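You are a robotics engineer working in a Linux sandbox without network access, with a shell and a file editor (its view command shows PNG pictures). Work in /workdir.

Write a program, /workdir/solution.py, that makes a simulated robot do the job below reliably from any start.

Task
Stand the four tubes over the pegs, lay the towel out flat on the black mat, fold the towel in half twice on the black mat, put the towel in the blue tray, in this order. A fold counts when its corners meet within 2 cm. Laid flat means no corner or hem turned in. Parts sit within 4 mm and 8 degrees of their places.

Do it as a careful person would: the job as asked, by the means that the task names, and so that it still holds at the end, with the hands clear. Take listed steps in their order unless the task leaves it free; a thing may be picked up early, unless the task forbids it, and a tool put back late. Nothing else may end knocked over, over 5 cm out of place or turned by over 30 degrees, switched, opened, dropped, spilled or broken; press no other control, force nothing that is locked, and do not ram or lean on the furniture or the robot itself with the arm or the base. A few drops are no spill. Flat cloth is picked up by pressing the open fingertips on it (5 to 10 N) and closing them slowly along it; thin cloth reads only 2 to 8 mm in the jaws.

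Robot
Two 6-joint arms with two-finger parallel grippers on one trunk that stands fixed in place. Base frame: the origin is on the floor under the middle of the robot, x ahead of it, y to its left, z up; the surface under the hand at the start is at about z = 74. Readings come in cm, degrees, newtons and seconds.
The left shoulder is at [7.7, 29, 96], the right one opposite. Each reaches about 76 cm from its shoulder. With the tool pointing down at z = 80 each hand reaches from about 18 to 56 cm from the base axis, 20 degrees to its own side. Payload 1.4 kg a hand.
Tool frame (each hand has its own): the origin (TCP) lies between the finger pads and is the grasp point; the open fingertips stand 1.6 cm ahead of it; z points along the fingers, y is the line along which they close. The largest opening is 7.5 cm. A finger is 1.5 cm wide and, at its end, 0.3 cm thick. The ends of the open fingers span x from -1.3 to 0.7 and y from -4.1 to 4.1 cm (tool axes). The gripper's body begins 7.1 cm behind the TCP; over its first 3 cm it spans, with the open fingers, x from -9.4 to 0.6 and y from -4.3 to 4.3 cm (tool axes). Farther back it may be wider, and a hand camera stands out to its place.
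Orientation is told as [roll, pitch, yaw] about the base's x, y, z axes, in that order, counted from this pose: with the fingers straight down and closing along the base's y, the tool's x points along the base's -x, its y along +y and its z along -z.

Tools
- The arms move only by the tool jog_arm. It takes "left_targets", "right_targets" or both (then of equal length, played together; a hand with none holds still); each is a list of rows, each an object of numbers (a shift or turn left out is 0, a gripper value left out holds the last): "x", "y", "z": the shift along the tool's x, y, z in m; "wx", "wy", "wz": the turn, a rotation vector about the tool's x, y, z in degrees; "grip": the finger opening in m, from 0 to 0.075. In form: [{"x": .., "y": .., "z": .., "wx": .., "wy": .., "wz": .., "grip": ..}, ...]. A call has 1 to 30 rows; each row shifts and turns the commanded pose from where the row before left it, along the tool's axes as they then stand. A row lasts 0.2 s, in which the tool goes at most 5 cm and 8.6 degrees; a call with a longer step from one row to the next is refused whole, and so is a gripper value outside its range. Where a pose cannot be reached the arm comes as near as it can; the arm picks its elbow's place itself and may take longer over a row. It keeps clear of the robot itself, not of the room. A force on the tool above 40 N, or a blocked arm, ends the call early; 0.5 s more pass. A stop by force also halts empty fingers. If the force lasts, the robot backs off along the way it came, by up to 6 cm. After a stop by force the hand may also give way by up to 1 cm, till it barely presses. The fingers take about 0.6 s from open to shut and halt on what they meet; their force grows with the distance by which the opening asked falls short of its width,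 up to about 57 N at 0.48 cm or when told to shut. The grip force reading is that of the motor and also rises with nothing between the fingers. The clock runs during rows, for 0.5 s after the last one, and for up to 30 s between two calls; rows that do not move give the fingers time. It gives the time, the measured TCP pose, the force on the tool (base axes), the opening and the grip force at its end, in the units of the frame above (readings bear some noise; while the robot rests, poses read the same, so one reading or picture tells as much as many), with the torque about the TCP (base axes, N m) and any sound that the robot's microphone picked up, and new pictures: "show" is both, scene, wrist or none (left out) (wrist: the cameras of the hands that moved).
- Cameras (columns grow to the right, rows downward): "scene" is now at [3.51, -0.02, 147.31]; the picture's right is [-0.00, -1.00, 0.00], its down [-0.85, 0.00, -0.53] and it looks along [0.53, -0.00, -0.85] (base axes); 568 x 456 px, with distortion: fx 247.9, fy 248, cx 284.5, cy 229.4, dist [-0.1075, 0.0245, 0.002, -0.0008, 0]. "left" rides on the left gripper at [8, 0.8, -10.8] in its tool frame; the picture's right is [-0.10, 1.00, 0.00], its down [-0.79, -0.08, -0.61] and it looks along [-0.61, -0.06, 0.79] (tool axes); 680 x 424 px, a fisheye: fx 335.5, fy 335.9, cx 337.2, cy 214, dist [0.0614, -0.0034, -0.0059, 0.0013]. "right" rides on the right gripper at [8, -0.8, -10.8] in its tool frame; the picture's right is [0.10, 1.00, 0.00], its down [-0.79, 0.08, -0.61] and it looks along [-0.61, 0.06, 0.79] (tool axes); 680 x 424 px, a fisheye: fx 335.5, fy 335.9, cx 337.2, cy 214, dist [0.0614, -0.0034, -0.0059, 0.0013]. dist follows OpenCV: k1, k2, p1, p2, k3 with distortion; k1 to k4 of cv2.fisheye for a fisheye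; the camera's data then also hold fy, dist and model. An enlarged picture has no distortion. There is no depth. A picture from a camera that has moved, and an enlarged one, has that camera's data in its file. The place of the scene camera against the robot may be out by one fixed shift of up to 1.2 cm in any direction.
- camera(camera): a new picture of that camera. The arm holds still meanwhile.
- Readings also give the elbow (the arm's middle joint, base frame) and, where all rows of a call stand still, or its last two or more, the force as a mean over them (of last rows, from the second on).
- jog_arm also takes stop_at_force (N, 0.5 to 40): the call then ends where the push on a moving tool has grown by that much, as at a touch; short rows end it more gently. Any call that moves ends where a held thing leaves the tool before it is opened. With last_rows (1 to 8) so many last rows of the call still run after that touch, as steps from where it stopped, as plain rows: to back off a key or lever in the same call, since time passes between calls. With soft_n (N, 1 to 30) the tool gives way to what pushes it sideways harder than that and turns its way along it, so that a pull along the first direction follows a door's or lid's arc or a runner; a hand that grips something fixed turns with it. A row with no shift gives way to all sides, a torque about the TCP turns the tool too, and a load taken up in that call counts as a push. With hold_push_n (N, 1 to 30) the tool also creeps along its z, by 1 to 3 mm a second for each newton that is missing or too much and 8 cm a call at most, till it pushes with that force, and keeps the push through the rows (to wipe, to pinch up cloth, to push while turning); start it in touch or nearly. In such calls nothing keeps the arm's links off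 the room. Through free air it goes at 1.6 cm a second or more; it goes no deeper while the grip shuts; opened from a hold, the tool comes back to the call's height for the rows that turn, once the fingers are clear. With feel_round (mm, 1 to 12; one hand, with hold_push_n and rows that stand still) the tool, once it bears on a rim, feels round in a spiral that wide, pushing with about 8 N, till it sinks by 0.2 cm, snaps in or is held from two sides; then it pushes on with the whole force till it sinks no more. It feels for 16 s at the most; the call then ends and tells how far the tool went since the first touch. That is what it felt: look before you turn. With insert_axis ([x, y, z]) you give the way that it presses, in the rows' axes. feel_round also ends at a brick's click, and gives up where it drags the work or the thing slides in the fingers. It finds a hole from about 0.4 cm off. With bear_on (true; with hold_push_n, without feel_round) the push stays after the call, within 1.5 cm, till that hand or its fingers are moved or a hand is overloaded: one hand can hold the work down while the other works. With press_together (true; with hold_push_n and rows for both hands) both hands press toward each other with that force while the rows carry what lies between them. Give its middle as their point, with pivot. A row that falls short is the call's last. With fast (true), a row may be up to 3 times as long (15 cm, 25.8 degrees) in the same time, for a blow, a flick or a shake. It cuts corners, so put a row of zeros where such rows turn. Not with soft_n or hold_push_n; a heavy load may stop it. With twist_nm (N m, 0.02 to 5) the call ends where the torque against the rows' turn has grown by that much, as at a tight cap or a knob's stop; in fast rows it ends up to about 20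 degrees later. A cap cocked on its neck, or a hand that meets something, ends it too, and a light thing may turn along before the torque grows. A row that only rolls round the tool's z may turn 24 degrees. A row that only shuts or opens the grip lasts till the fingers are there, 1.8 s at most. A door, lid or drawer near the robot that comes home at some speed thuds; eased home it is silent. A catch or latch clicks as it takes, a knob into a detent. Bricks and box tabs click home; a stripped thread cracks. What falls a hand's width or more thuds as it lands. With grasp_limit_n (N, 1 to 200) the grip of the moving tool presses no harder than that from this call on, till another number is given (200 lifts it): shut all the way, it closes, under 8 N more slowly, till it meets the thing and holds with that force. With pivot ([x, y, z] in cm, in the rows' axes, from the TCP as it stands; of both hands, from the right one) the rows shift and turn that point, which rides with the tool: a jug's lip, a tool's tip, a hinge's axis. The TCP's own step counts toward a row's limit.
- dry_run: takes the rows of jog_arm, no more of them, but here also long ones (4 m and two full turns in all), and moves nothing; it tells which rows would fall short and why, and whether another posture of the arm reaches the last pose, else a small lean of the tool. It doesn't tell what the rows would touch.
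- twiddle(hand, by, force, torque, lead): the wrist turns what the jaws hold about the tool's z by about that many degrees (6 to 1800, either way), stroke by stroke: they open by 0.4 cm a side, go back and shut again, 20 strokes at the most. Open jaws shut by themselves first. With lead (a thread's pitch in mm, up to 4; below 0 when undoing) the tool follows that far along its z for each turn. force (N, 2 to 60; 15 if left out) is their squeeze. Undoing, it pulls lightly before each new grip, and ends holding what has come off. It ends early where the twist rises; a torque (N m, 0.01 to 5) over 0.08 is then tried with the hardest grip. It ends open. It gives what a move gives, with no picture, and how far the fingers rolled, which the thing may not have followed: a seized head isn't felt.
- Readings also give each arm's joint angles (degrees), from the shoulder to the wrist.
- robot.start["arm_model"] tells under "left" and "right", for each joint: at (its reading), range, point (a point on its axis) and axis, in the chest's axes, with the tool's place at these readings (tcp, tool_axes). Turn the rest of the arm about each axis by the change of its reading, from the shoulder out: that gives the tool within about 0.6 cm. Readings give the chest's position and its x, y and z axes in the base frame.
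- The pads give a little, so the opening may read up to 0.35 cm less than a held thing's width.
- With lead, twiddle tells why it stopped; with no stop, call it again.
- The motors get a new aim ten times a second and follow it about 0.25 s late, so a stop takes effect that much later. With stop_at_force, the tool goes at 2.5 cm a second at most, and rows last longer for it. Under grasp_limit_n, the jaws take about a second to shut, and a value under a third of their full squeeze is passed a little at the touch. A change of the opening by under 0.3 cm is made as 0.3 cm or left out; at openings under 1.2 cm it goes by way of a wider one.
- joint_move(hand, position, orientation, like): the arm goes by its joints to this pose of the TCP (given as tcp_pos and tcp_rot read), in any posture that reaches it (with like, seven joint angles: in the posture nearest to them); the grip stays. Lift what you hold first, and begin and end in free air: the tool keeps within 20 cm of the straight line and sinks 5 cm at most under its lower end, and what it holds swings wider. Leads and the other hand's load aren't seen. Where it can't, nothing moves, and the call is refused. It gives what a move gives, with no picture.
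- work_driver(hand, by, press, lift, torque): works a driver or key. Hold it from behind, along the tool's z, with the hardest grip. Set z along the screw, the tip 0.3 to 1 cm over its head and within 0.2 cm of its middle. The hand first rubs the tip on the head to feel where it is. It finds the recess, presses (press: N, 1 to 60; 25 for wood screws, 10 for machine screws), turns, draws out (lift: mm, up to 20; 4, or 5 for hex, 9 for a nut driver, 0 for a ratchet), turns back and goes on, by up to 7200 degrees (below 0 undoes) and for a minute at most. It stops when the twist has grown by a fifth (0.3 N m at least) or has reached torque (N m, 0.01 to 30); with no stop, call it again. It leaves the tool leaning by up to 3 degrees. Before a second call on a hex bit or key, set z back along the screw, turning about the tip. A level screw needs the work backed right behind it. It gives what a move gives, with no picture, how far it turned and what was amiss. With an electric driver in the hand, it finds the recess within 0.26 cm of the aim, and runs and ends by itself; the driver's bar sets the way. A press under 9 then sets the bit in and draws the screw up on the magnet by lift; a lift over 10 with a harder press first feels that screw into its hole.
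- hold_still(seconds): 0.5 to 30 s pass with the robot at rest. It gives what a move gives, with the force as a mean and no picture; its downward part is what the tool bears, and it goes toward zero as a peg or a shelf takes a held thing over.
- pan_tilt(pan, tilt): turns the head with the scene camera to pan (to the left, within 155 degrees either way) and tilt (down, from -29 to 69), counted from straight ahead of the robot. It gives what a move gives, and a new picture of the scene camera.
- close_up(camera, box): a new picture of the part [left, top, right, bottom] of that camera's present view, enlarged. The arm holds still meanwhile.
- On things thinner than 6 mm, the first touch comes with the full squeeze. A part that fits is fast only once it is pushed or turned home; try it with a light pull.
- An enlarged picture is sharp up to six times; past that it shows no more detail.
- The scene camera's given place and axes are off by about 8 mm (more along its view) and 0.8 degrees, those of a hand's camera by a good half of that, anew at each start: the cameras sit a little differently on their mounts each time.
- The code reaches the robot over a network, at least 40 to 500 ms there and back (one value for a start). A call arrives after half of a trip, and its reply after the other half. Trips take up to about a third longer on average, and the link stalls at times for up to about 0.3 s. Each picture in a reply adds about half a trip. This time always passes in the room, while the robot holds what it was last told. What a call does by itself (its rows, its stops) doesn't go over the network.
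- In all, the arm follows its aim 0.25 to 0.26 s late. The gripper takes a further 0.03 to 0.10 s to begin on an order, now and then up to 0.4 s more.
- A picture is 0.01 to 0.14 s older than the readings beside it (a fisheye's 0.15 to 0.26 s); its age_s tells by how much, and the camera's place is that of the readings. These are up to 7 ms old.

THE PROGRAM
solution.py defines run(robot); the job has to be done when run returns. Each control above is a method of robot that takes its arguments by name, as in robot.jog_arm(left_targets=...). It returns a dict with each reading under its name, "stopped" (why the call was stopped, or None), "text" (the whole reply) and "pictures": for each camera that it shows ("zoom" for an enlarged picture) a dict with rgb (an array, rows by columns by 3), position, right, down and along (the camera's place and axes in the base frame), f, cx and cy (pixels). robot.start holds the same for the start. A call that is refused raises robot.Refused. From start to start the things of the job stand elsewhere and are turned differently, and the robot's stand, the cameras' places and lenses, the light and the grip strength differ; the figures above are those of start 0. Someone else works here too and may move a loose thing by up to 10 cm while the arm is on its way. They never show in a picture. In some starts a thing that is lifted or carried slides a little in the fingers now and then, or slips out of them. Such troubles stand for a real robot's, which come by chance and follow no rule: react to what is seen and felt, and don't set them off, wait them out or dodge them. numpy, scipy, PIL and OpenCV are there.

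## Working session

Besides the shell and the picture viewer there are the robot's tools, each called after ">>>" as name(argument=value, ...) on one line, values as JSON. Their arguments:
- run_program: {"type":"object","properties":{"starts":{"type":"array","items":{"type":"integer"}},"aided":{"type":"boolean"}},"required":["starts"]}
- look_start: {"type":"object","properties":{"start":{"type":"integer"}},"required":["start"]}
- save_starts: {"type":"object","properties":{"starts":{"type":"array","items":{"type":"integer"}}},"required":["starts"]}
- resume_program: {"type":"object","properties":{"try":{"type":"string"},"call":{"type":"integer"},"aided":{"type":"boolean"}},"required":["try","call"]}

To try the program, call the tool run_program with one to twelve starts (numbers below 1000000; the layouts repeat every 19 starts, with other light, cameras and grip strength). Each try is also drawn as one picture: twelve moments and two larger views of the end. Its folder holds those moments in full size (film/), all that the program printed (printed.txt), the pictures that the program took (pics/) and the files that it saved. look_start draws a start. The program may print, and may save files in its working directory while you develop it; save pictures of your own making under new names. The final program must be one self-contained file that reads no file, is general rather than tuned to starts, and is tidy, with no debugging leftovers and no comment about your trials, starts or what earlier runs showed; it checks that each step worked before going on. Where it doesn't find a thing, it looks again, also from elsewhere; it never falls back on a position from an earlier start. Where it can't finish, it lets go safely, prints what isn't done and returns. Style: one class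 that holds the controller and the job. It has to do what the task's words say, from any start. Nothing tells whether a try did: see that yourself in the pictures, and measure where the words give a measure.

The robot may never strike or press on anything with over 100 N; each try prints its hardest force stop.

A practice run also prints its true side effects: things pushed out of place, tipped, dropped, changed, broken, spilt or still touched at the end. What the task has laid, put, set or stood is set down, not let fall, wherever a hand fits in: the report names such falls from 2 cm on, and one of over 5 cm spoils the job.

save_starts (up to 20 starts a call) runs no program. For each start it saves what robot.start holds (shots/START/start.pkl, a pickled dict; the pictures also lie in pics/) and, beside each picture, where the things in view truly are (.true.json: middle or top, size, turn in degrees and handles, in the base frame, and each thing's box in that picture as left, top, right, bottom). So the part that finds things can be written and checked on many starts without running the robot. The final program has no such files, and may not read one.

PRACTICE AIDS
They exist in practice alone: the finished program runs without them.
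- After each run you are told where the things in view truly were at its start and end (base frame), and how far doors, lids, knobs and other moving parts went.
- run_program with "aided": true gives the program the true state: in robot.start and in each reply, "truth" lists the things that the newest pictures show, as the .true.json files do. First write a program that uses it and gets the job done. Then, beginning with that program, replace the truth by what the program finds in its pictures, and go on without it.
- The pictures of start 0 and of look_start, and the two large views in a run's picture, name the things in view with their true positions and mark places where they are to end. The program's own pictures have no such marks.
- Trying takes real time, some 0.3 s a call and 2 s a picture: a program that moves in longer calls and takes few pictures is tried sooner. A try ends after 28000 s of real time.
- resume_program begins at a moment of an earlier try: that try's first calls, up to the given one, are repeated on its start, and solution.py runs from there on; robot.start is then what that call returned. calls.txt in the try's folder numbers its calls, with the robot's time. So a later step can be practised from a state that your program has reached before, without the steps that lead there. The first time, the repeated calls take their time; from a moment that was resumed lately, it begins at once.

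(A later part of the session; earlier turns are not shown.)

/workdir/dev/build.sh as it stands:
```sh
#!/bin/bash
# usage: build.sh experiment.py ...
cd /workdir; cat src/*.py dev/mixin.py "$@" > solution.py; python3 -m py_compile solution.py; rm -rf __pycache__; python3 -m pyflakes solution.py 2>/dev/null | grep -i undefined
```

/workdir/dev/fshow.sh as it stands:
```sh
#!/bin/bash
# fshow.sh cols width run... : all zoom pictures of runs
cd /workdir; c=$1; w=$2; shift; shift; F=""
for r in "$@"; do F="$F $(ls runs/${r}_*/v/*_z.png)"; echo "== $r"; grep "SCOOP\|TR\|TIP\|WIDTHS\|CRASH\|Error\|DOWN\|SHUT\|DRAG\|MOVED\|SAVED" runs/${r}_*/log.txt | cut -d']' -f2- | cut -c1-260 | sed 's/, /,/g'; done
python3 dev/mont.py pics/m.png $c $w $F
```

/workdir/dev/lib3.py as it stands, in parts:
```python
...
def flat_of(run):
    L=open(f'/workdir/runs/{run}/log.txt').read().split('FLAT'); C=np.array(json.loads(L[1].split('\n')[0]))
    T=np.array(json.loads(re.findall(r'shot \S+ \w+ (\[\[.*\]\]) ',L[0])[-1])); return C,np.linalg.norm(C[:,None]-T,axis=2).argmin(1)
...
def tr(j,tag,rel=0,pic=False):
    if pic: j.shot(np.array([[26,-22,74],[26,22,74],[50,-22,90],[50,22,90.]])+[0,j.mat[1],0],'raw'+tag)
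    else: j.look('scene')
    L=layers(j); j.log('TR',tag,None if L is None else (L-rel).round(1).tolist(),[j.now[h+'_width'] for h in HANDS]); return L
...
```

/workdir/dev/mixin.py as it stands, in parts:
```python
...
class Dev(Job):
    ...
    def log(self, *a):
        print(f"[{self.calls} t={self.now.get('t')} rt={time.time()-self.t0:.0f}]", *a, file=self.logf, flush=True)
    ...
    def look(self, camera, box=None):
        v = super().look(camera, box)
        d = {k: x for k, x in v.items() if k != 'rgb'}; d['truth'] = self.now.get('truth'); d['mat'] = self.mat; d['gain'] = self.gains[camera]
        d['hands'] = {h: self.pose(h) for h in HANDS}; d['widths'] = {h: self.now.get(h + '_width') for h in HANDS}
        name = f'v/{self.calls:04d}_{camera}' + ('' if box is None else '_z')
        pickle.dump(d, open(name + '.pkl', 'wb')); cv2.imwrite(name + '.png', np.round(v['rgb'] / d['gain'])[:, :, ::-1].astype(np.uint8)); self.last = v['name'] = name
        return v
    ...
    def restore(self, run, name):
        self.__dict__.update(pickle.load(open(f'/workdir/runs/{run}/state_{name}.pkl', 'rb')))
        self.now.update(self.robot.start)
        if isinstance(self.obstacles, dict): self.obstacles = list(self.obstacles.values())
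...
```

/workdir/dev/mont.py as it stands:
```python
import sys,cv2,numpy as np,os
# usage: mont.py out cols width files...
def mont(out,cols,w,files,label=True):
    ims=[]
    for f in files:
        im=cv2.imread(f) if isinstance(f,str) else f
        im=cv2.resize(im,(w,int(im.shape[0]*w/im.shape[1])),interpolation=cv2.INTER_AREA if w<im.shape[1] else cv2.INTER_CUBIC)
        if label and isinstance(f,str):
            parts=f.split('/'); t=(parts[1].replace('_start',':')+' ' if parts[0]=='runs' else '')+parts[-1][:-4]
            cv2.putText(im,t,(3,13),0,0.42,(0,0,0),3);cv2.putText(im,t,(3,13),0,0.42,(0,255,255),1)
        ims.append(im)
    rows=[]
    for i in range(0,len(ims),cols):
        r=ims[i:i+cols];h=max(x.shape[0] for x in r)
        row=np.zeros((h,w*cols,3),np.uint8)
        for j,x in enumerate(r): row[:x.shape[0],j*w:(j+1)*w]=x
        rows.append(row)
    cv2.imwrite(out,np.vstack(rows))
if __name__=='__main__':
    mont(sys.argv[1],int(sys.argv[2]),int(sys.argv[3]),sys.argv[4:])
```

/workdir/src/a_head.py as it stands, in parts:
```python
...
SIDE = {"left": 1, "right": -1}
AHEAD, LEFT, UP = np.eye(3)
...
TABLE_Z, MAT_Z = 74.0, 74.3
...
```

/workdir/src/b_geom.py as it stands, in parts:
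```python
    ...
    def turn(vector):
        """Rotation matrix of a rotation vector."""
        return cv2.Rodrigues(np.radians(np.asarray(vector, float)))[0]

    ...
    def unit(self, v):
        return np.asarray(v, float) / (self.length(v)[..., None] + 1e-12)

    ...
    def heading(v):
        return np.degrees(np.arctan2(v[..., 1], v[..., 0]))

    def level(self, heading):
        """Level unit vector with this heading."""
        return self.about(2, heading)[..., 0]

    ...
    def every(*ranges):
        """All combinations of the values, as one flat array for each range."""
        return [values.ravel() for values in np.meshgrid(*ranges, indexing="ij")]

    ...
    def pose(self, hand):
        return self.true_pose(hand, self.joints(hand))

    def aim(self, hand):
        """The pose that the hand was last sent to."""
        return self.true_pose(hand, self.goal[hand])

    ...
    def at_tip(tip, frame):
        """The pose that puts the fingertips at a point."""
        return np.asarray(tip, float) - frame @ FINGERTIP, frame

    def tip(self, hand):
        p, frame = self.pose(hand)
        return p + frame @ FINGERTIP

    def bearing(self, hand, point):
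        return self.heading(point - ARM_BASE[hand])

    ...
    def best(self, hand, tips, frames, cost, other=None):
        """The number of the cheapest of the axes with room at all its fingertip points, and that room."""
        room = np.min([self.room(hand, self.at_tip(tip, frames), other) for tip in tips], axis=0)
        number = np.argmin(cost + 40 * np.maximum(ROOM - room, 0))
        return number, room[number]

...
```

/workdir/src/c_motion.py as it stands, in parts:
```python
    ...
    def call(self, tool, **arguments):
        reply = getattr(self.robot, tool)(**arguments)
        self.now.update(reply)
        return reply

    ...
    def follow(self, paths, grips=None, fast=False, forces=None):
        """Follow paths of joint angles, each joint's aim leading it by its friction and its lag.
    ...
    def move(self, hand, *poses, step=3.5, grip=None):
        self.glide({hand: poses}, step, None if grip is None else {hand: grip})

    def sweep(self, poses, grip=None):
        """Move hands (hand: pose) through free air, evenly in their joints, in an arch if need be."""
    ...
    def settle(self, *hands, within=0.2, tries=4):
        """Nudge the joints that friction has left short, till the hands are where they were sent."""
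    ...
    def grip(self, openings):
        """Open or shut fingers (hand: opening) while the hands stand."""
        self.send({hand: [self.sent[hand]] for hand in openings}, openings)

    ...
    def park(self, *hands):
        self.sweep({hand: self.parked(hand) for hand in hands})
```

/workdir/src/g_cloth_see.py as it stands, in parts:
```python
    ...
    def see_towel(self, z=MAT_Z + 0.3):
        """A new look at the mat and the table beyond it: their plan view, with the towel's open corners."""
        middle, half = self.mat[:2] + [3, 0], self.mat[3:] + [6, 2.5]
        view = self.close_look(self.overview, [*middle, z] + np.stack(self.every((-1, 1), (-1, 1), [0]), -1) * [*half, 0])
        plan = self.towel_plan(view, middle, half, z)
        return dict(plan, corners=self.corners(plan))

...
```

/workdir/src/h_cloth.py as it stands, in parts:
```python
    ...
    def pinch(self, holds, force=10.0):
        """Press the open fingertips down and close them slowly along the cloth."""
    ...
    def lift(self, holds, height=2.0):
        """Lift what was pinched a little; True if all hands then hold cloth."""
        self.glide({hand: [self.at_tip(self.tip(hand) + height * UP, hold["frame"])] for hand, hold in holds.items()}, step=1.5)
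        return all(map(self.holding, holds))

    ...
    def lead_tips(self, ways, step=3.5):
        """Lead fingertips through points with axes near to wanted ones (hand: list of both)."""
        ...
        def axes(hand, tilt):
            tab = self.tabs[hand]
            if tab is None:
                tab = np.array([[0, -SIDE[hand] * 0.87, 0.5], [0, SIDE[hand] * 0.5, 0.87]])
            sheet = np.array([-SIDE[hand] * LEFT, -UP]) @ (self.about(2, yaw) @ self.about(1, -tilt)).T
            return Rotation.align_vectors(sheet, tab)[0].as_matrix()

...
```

View /workdir/pics/m.png

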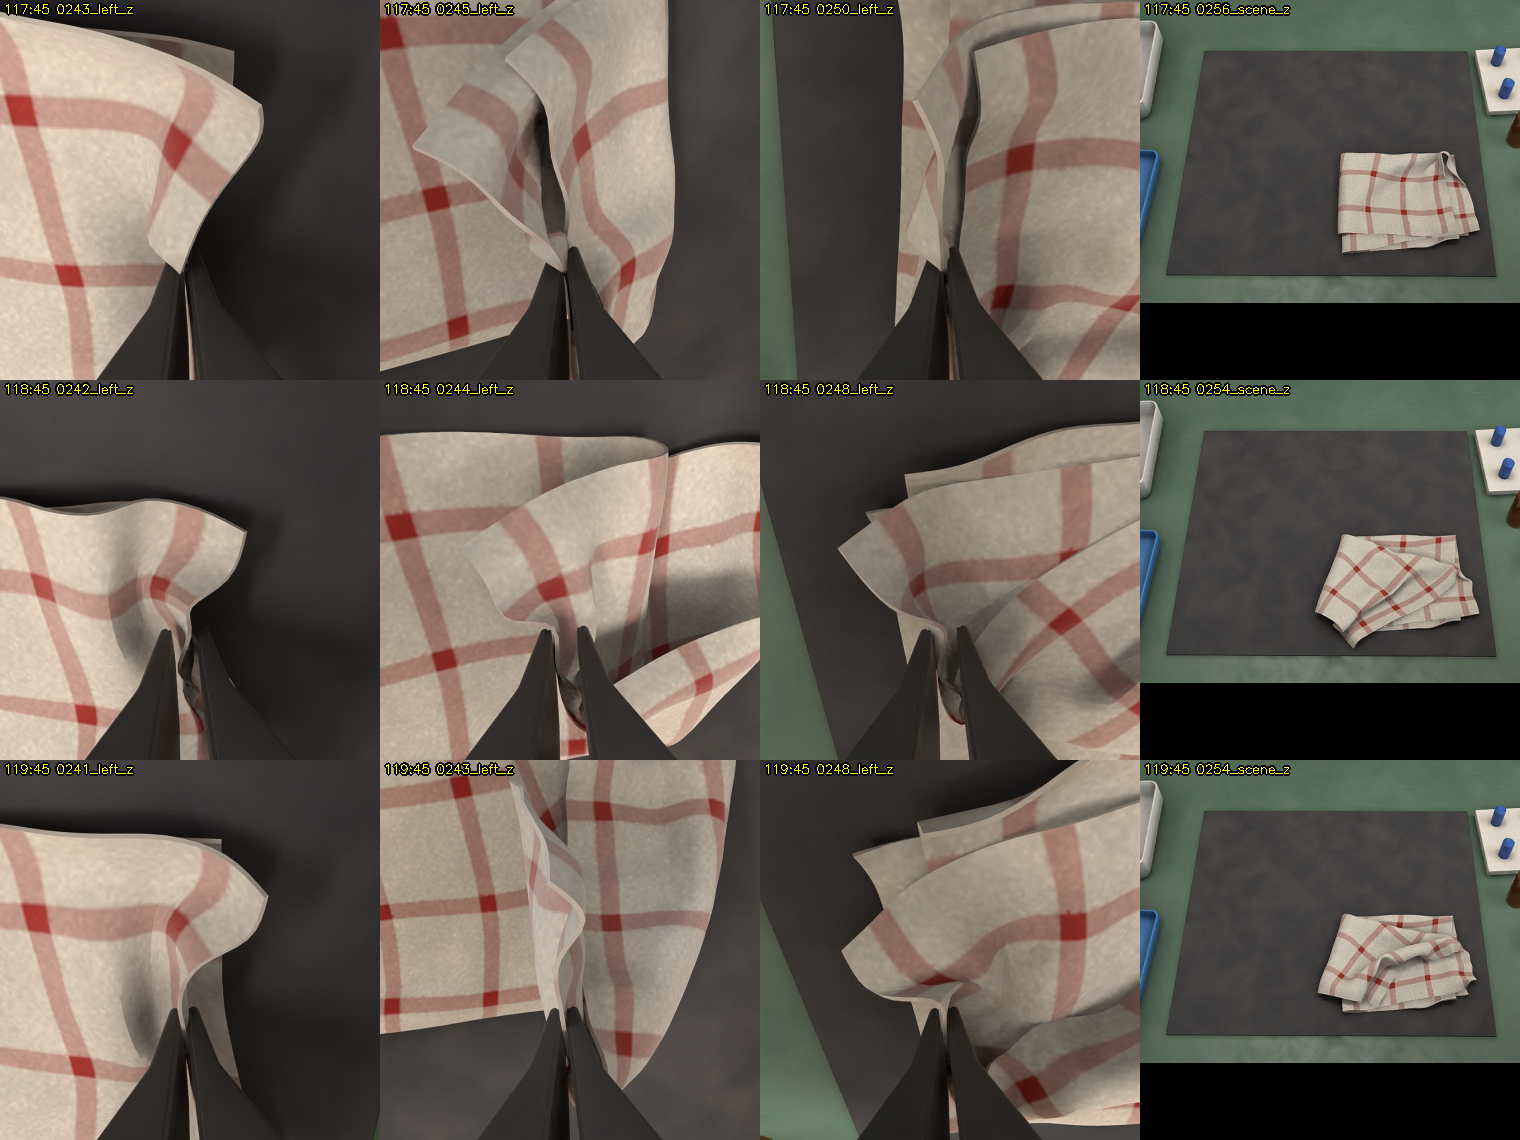

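```bash
cd /workdir; cat >> dev/lib3.py <<'E'
def stroke(j,h,tip,out,z,pts,force=6,hold=0.0,pic=1,w=0):
    flip,lean=j.every((90,-90),range(-20,31,10)); hd=j.heading(out); F=j.axes(hd+flip,lean); base=np.r_[tip[:2],MAT_Z+z]
    i,room=j.best(h,[base,base+7*UP],F,np.abs(lean)-12*j.level(hd+flip)@j.level(j.bearing(h,base))); F=F[i]; P=[j.at_tip(base+s*out+dz*UP,F) for s,dz in pts]
    j.sweep({h:(P[0][0]+6*UP,F)},grip=w); j.move(h,(P[0][0]+1.2*UP,F),step=2.5); j.settle(h); j.move(h,*P,step=0.7); a=j.tip(h)-base
    if force: j.follow({h:[j.goal[h]]},forces={h:-force*UP})
    if hold: j.call('hold_still',seconds=hold)
    j.log('DRAG',a,j.tip(h)-base); p=j.pose(h)[0]; j.move(h,(p+2*UP,F),step=1); j.move(h,(p+6*UP,F))
    if pic: j.sweep({h:j.at_tip(base+6*UP+3*AHEAD,j.axes(0,0))},grip=7.5); j.call('hold_still',seconds=0.5); j.look(h,[200,60,480,240])
E
cat > dev/e46.py <<'E'
def main(j):
    run='065_start45'; j.restore(run,'fold1'); C,j.order=flat_of(run); A=tr(j,'start'); B=A.copy(); B[:,2]=MAT_Z; rel=B[[0,0,3,3]]
    for h,c in (('right',B[0]),('left',B[3])): j.sweep({h:j.at_tip(c+6.4*UP+3*AHEAD,j.axes(0,0))},grip=7.5); j.call('hold_still',seconds=0.5); j.look(h,[200,60,480,240])
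    tr(j,'waited',rel)
    for k,(pts,force,hold) in enumerate(((((-2.5,0.6),(-0.6,0.5),(-0.6,0)),6,0),(((-2.5,0.6),(-0.6,0.5),(-0.6,0)),10,5),(((-3,0.3),(-2,0.1),(1,0)),0,0))):
        for h,c,t in (('right',B[0],[28.4,-14.6,0]),('left',B[3],[27.8,19.4,0])):
            stroke(j,h,np.array(t),j.unit([-1,SIDE[h],0]),0.4,pts,force,hold)
        tr(j,f'stroke{k}',rel)
    j.call('hold_still',seconds=10); tr(j,'waited',rel)
E
bash dev/build.sh dev/lib3.py dev/e46.py
```

```text
(no output)
```

>>> resume_program(try="065_start45", call=227, aided=true)

```text
start 45: the program ran to its end; ended at 525 s after 77 calls; force stops 0; side effects: none; picture: runs/120_start45/film.png
truly, at the start (base frame, cm): peg drainer middle [55.0, -24.6, 76.5], turned -86.0 degrees; rinsed tube middle [61.5, -34.4, 77.3], turned -159.0 degrees; rinsed tube middle [44.9, -22.8, 77.3], turned 165.0 degrees; rinsed tube middle [37.8, -25.8, 77.3], turned -52.0 degrees; rinsed tube middle [35.7, -33.3, 77.3], turned -124.0 degrees; towel middle [55.4, 40.7, 75.9], its own corners [[50.9, 46.1, 77.2], [50.3, 31.8, 74.5], [63.6, 32.1, 74.5], [62.6, 49.1, 74.8]], 30% lying open; black mat top [43.0, 3.5, 74.3], turned -90.0 degrees; tray top [33.5, 39.2, 74.4], turned -93.0 degrees; blue tray middle [33.5, 39.2, 75.1], turned -93.0 degrees; low tub middle [55.8, 40.6, 76.0], turned -88.0 degrees
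truly, at the end (base frame, cm): peg drainer middle [55.0, -24.6, 76.5], turned -86.0 degrees; rinsed tube middle [61.5, -34.4, 77.3], turned -159.0 degrees; rinsed tube middle [44.9, -22.8, 77.3], turned 165.0 degrees; rinsed tube middle [37.8, -25.8, 77.3], turned -52.0 degrees; rinsed tube middle [35.7, -33.3, 77.3], turned -124.0 degrees; towel middle [35.1, 2.9, 74.6], its own corners [[30.2, -14.6, 74.8], [29.1, 19.2, 74.8], [28.8, 19.6, 75.7], [29.2, -13.5, 75.8]], 54% lying open; black mat top [43.0, 3.5, 74.3], turned -90.0 degrees; tray top [33.5, 39.2, 74.4], turned -93.0 degrees; blue tray middle [33.5, 39.2, 75.1], turned -93.0 degrees; low tub middle [55.8, 40.6, 76.0], turned -88.0 degrees
```

```bash
cd /workdir; bash dev/fshow.sh 4 420 120
```

```text
== 120
 TR start [[29.4,-15.1,74.9],[28.8,-13.9,76.1],[28.2,19.0,75.9],[28.5,18.6,74.9]] [1.5,1.52]
 TR waited [[0.0,0.0,0.6],[-0.6,1.2,1.8],[-0.3,0.4,1.6],[0.0,0.0,0.6]] [7.5,7.48]
 DRAG [ 0.16  0.56 -0.31] [-0.12  0.35 -0.62]
 DRAG [-0.04 -0.07 -0.3 ] [-0.39  0.12 -0.66]
 TR stroke0 [[-0.0,-0.1,0.5],[-1.0,1.0,1.5],[-0.4,0.4,1.4],[-0.1,0.0,0.5]] [7.48,7.46]
 DRAG [ 0.11  0.32 -0.34] [-0.06 -0.06 -0.73]
 DRAG [-0.17 -0.31 -0.18] [-0.6  -0.03 -0.69]
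 TR stroke1 [[-0.0,-0.1,0.5],[-1.0,1.0,1.4],[-0.4,0.4,1.4],[-0.1,0.0,0.5]] [7.48,7.48]
 DRAG [-0.99 -0.75  0.06] [-0.99 -0.75  0.06]
 DRAG [-0.78  0.93  0.03] [-0.78  0.93  0.03]
 TR stroke2 [[-0.0,-0.1,0.5],[-1.0,1.0,1.5],[-0.4,0.4,1.4],[-0.1,0.0,0.5]] [7.46,7.5]
 TR waited [[-0.0,-0.1,0.5],[-1.0,1.0,1.5],[-0.4,0.4,1.4],[-0.1,0.0,0.5]] [7.46,7.5]
```

View /workdir/pics/m.png

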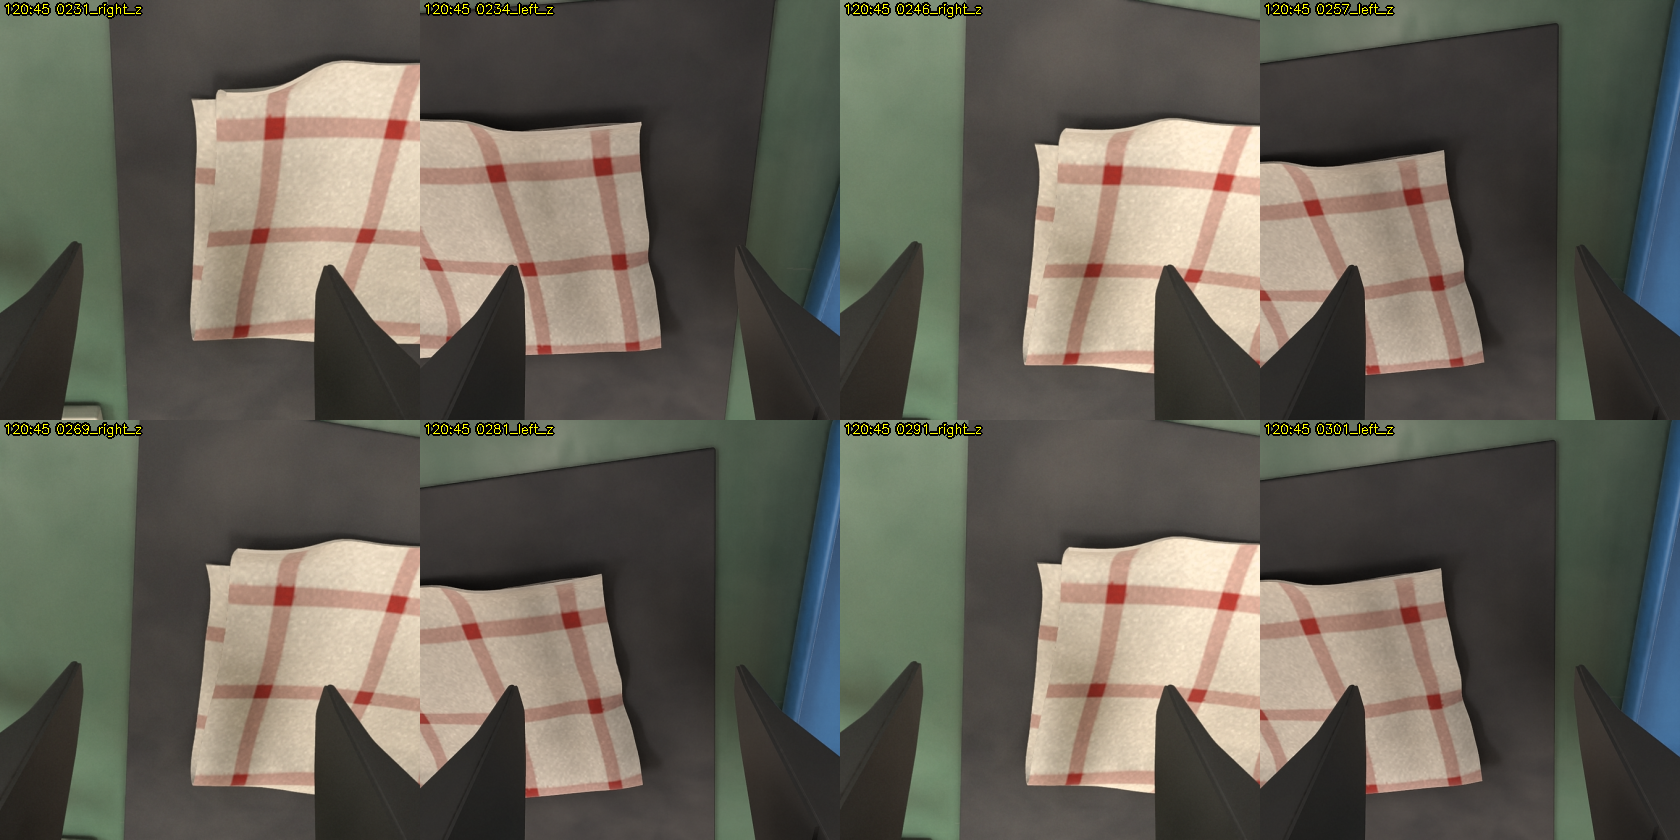

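```bash
cd /workdir; cat >> dev/lib3.py <<'E'
def midlift(j,h,spot,along,w=4.5,force=15,high=19,pics=1,lay=True,go=1):
    H=j.hold(h,spot,along,w/2,w/2,0,offs=[0]); H['tip'][2]=MAT_Z; holds={h:H}; j.pinch(holds,force); j.log('SHUT',j.tip(h)-spot,j.now[h+'_width'],j.now[h+'_gripper_force'],j.now[h+'_contact_force'])
    j.lift(holds,4); j.look(h,[150,30,530,280]); p=np.r_[j.tip(h)[:2],MAT_Z]; F=H['frame']
    j.move(h,j.at_tip(p+high*UP,F),step=2.5); tr(j,'up',j.tip(h),1)
    d=-go*along; j.lead_tips({h:[(p+s*d+z*UP,j.turn(t*np.cross(UP,d))@F) for s,z,t in ((-8,high,0),(-6,16.5,10),(0,10,30),(6,4.5,45),(11,1.8,50))]},2); tr(j,'down',j.tip(h))
    F=j.aim(h)[1]; j.grip({h:2}); j.tabs.pop(h); q=j.aim(h)[0]; j.move(h,(q-3*F[:,2],F),step=1); j.move(h,(q-3*F[:,2]+7*UP,F)); j.park(h); L=tr(j,'free'); j.log('TR',L-L[0]); j.see_towel()
E
cat > dev/e46.py <<'E'
def main(j):
    run='065_start45'; j.restore(run,'fold1'); C,j.order=flat_of(run); A=tr(j,'start'); B=A.copy(); B[:,2]=MAT_Z; along=j.unit(B[0]-B[3]); mid=B.mean(0); k=j.run_no-121
    midlift(j,'left',mid+[6.4,3][k]*np.cross(UP,along),along,force=[22,12][k])
E
bash dev/build.sh dev/lib3.py dev/e46.py
```

```text
(no output)
```

>>> resume_program(try="065_start45", call=227, aided=true)

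```text
start 45: the program ran to its end; ended at 436 s after 20 calls; force stops 0; side effects: none; picture: runs/121_start45/film.png
truly, at the start (base frame, cm): peg drainer middle [55.0, -24.6, 76.5], turned -86.0 degrees; rinsed tube middle [61.5, -34.4, 77.3], turned -159.0 degrees; rinsed tube middle [44.9, -22.8, 77.3], turned 165.0 degrees; rinsed tube middle [37.8, -25.8, 77.3], turned -52.0 degrees; rinsed tube middle [35.7, -33.3, 77.3], turned -124.0 degrees; towel middle [55.4, 40.7, 75.9], its own corners [[50.9, 46.1, 77.2], [50.3, 31.8, 74.5], [63.6, 32.1, 74.5], [62.6, 49.1, 74.8]], 30% lying open; black mat top [43.0, 3.5, 74.3], turned -90.0 degrees; tray top [33.5, 39.2, 74.4], turned -93.0 degrees; blue tray middle [33.5, 39.2, 75.1], turned -93.0 degrees; low tub middle [55.8, 40.6, 76.0], turned -88.0 degrees
truly, at the end (base frame, cm): peg drainer middle [55.0, -24.6, 76.5], turned -86.0 degrees; rinsed tube middle [61.5, -34.4, 77.3], turned -159.0 degrees; rinsed tube middle [44.9, -22.8, 77.3], turned 165.0 degrees; rinsed tube middle [37.8, -25.8, 77.3], turned -52.0 degrees; rinsed tube middle [35.7, -33.3, 77.3], turned -124.0 degrees; towel middle [36.4, 5.5, 76.0], its own corners [[37.3, -4.4, 74.8], [40.5, 3.5, 74.4], [33.3, -0.9, 74.4], [29.4, -1.0, 74.8]], 28% lying open; black mat top [43.0, 3.5, 74.3], turned -90.0 degrees; tray top [33.5, 39.2, 74.4], turned -93.0 degrees; blue tray middle [33.5, 39.2, 75.1], turned -93.0 degrees; low tub middle [55.8, 40.6, 76.0], turned -88.0 degrees
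```

```bash
cd /workdir; bash dev/fshow.sh 3 500 121
```

```text
== 121
 TR start [[29.4,-15.1,74.9],[28.8,-13.9,76.1],[28.2,19.0,75.9],[28.5,18.6,74.9]] [1.5,1.52]
 SHUT [-0.13  0.35 -0.35] 0.84 9.2 [-1.2,0.8,26.1]
 TR up [[-0.2,-8.7,-18.2],[-3.7,-3.7,-15.7],[-3.2,1.9,-15.9],[-0.7,5.5,-18.6]] [0.2,1.52]
 TR down [[2.0,-19.1,-1.1],[-5.9,-15.6,-0.9],[-2.0,-15.5,-1.4],[5.2,-11.2,-1.4]] [0.2,1.52]
 TR free [[36.5,-5.0,74.8],[28.6,-1.6,74.8],[32.5,-1.5,74.4],[39.8,2.8,74.4]] [2.0,1.52]
 TR [[ 0.    0.    0.  ]
```

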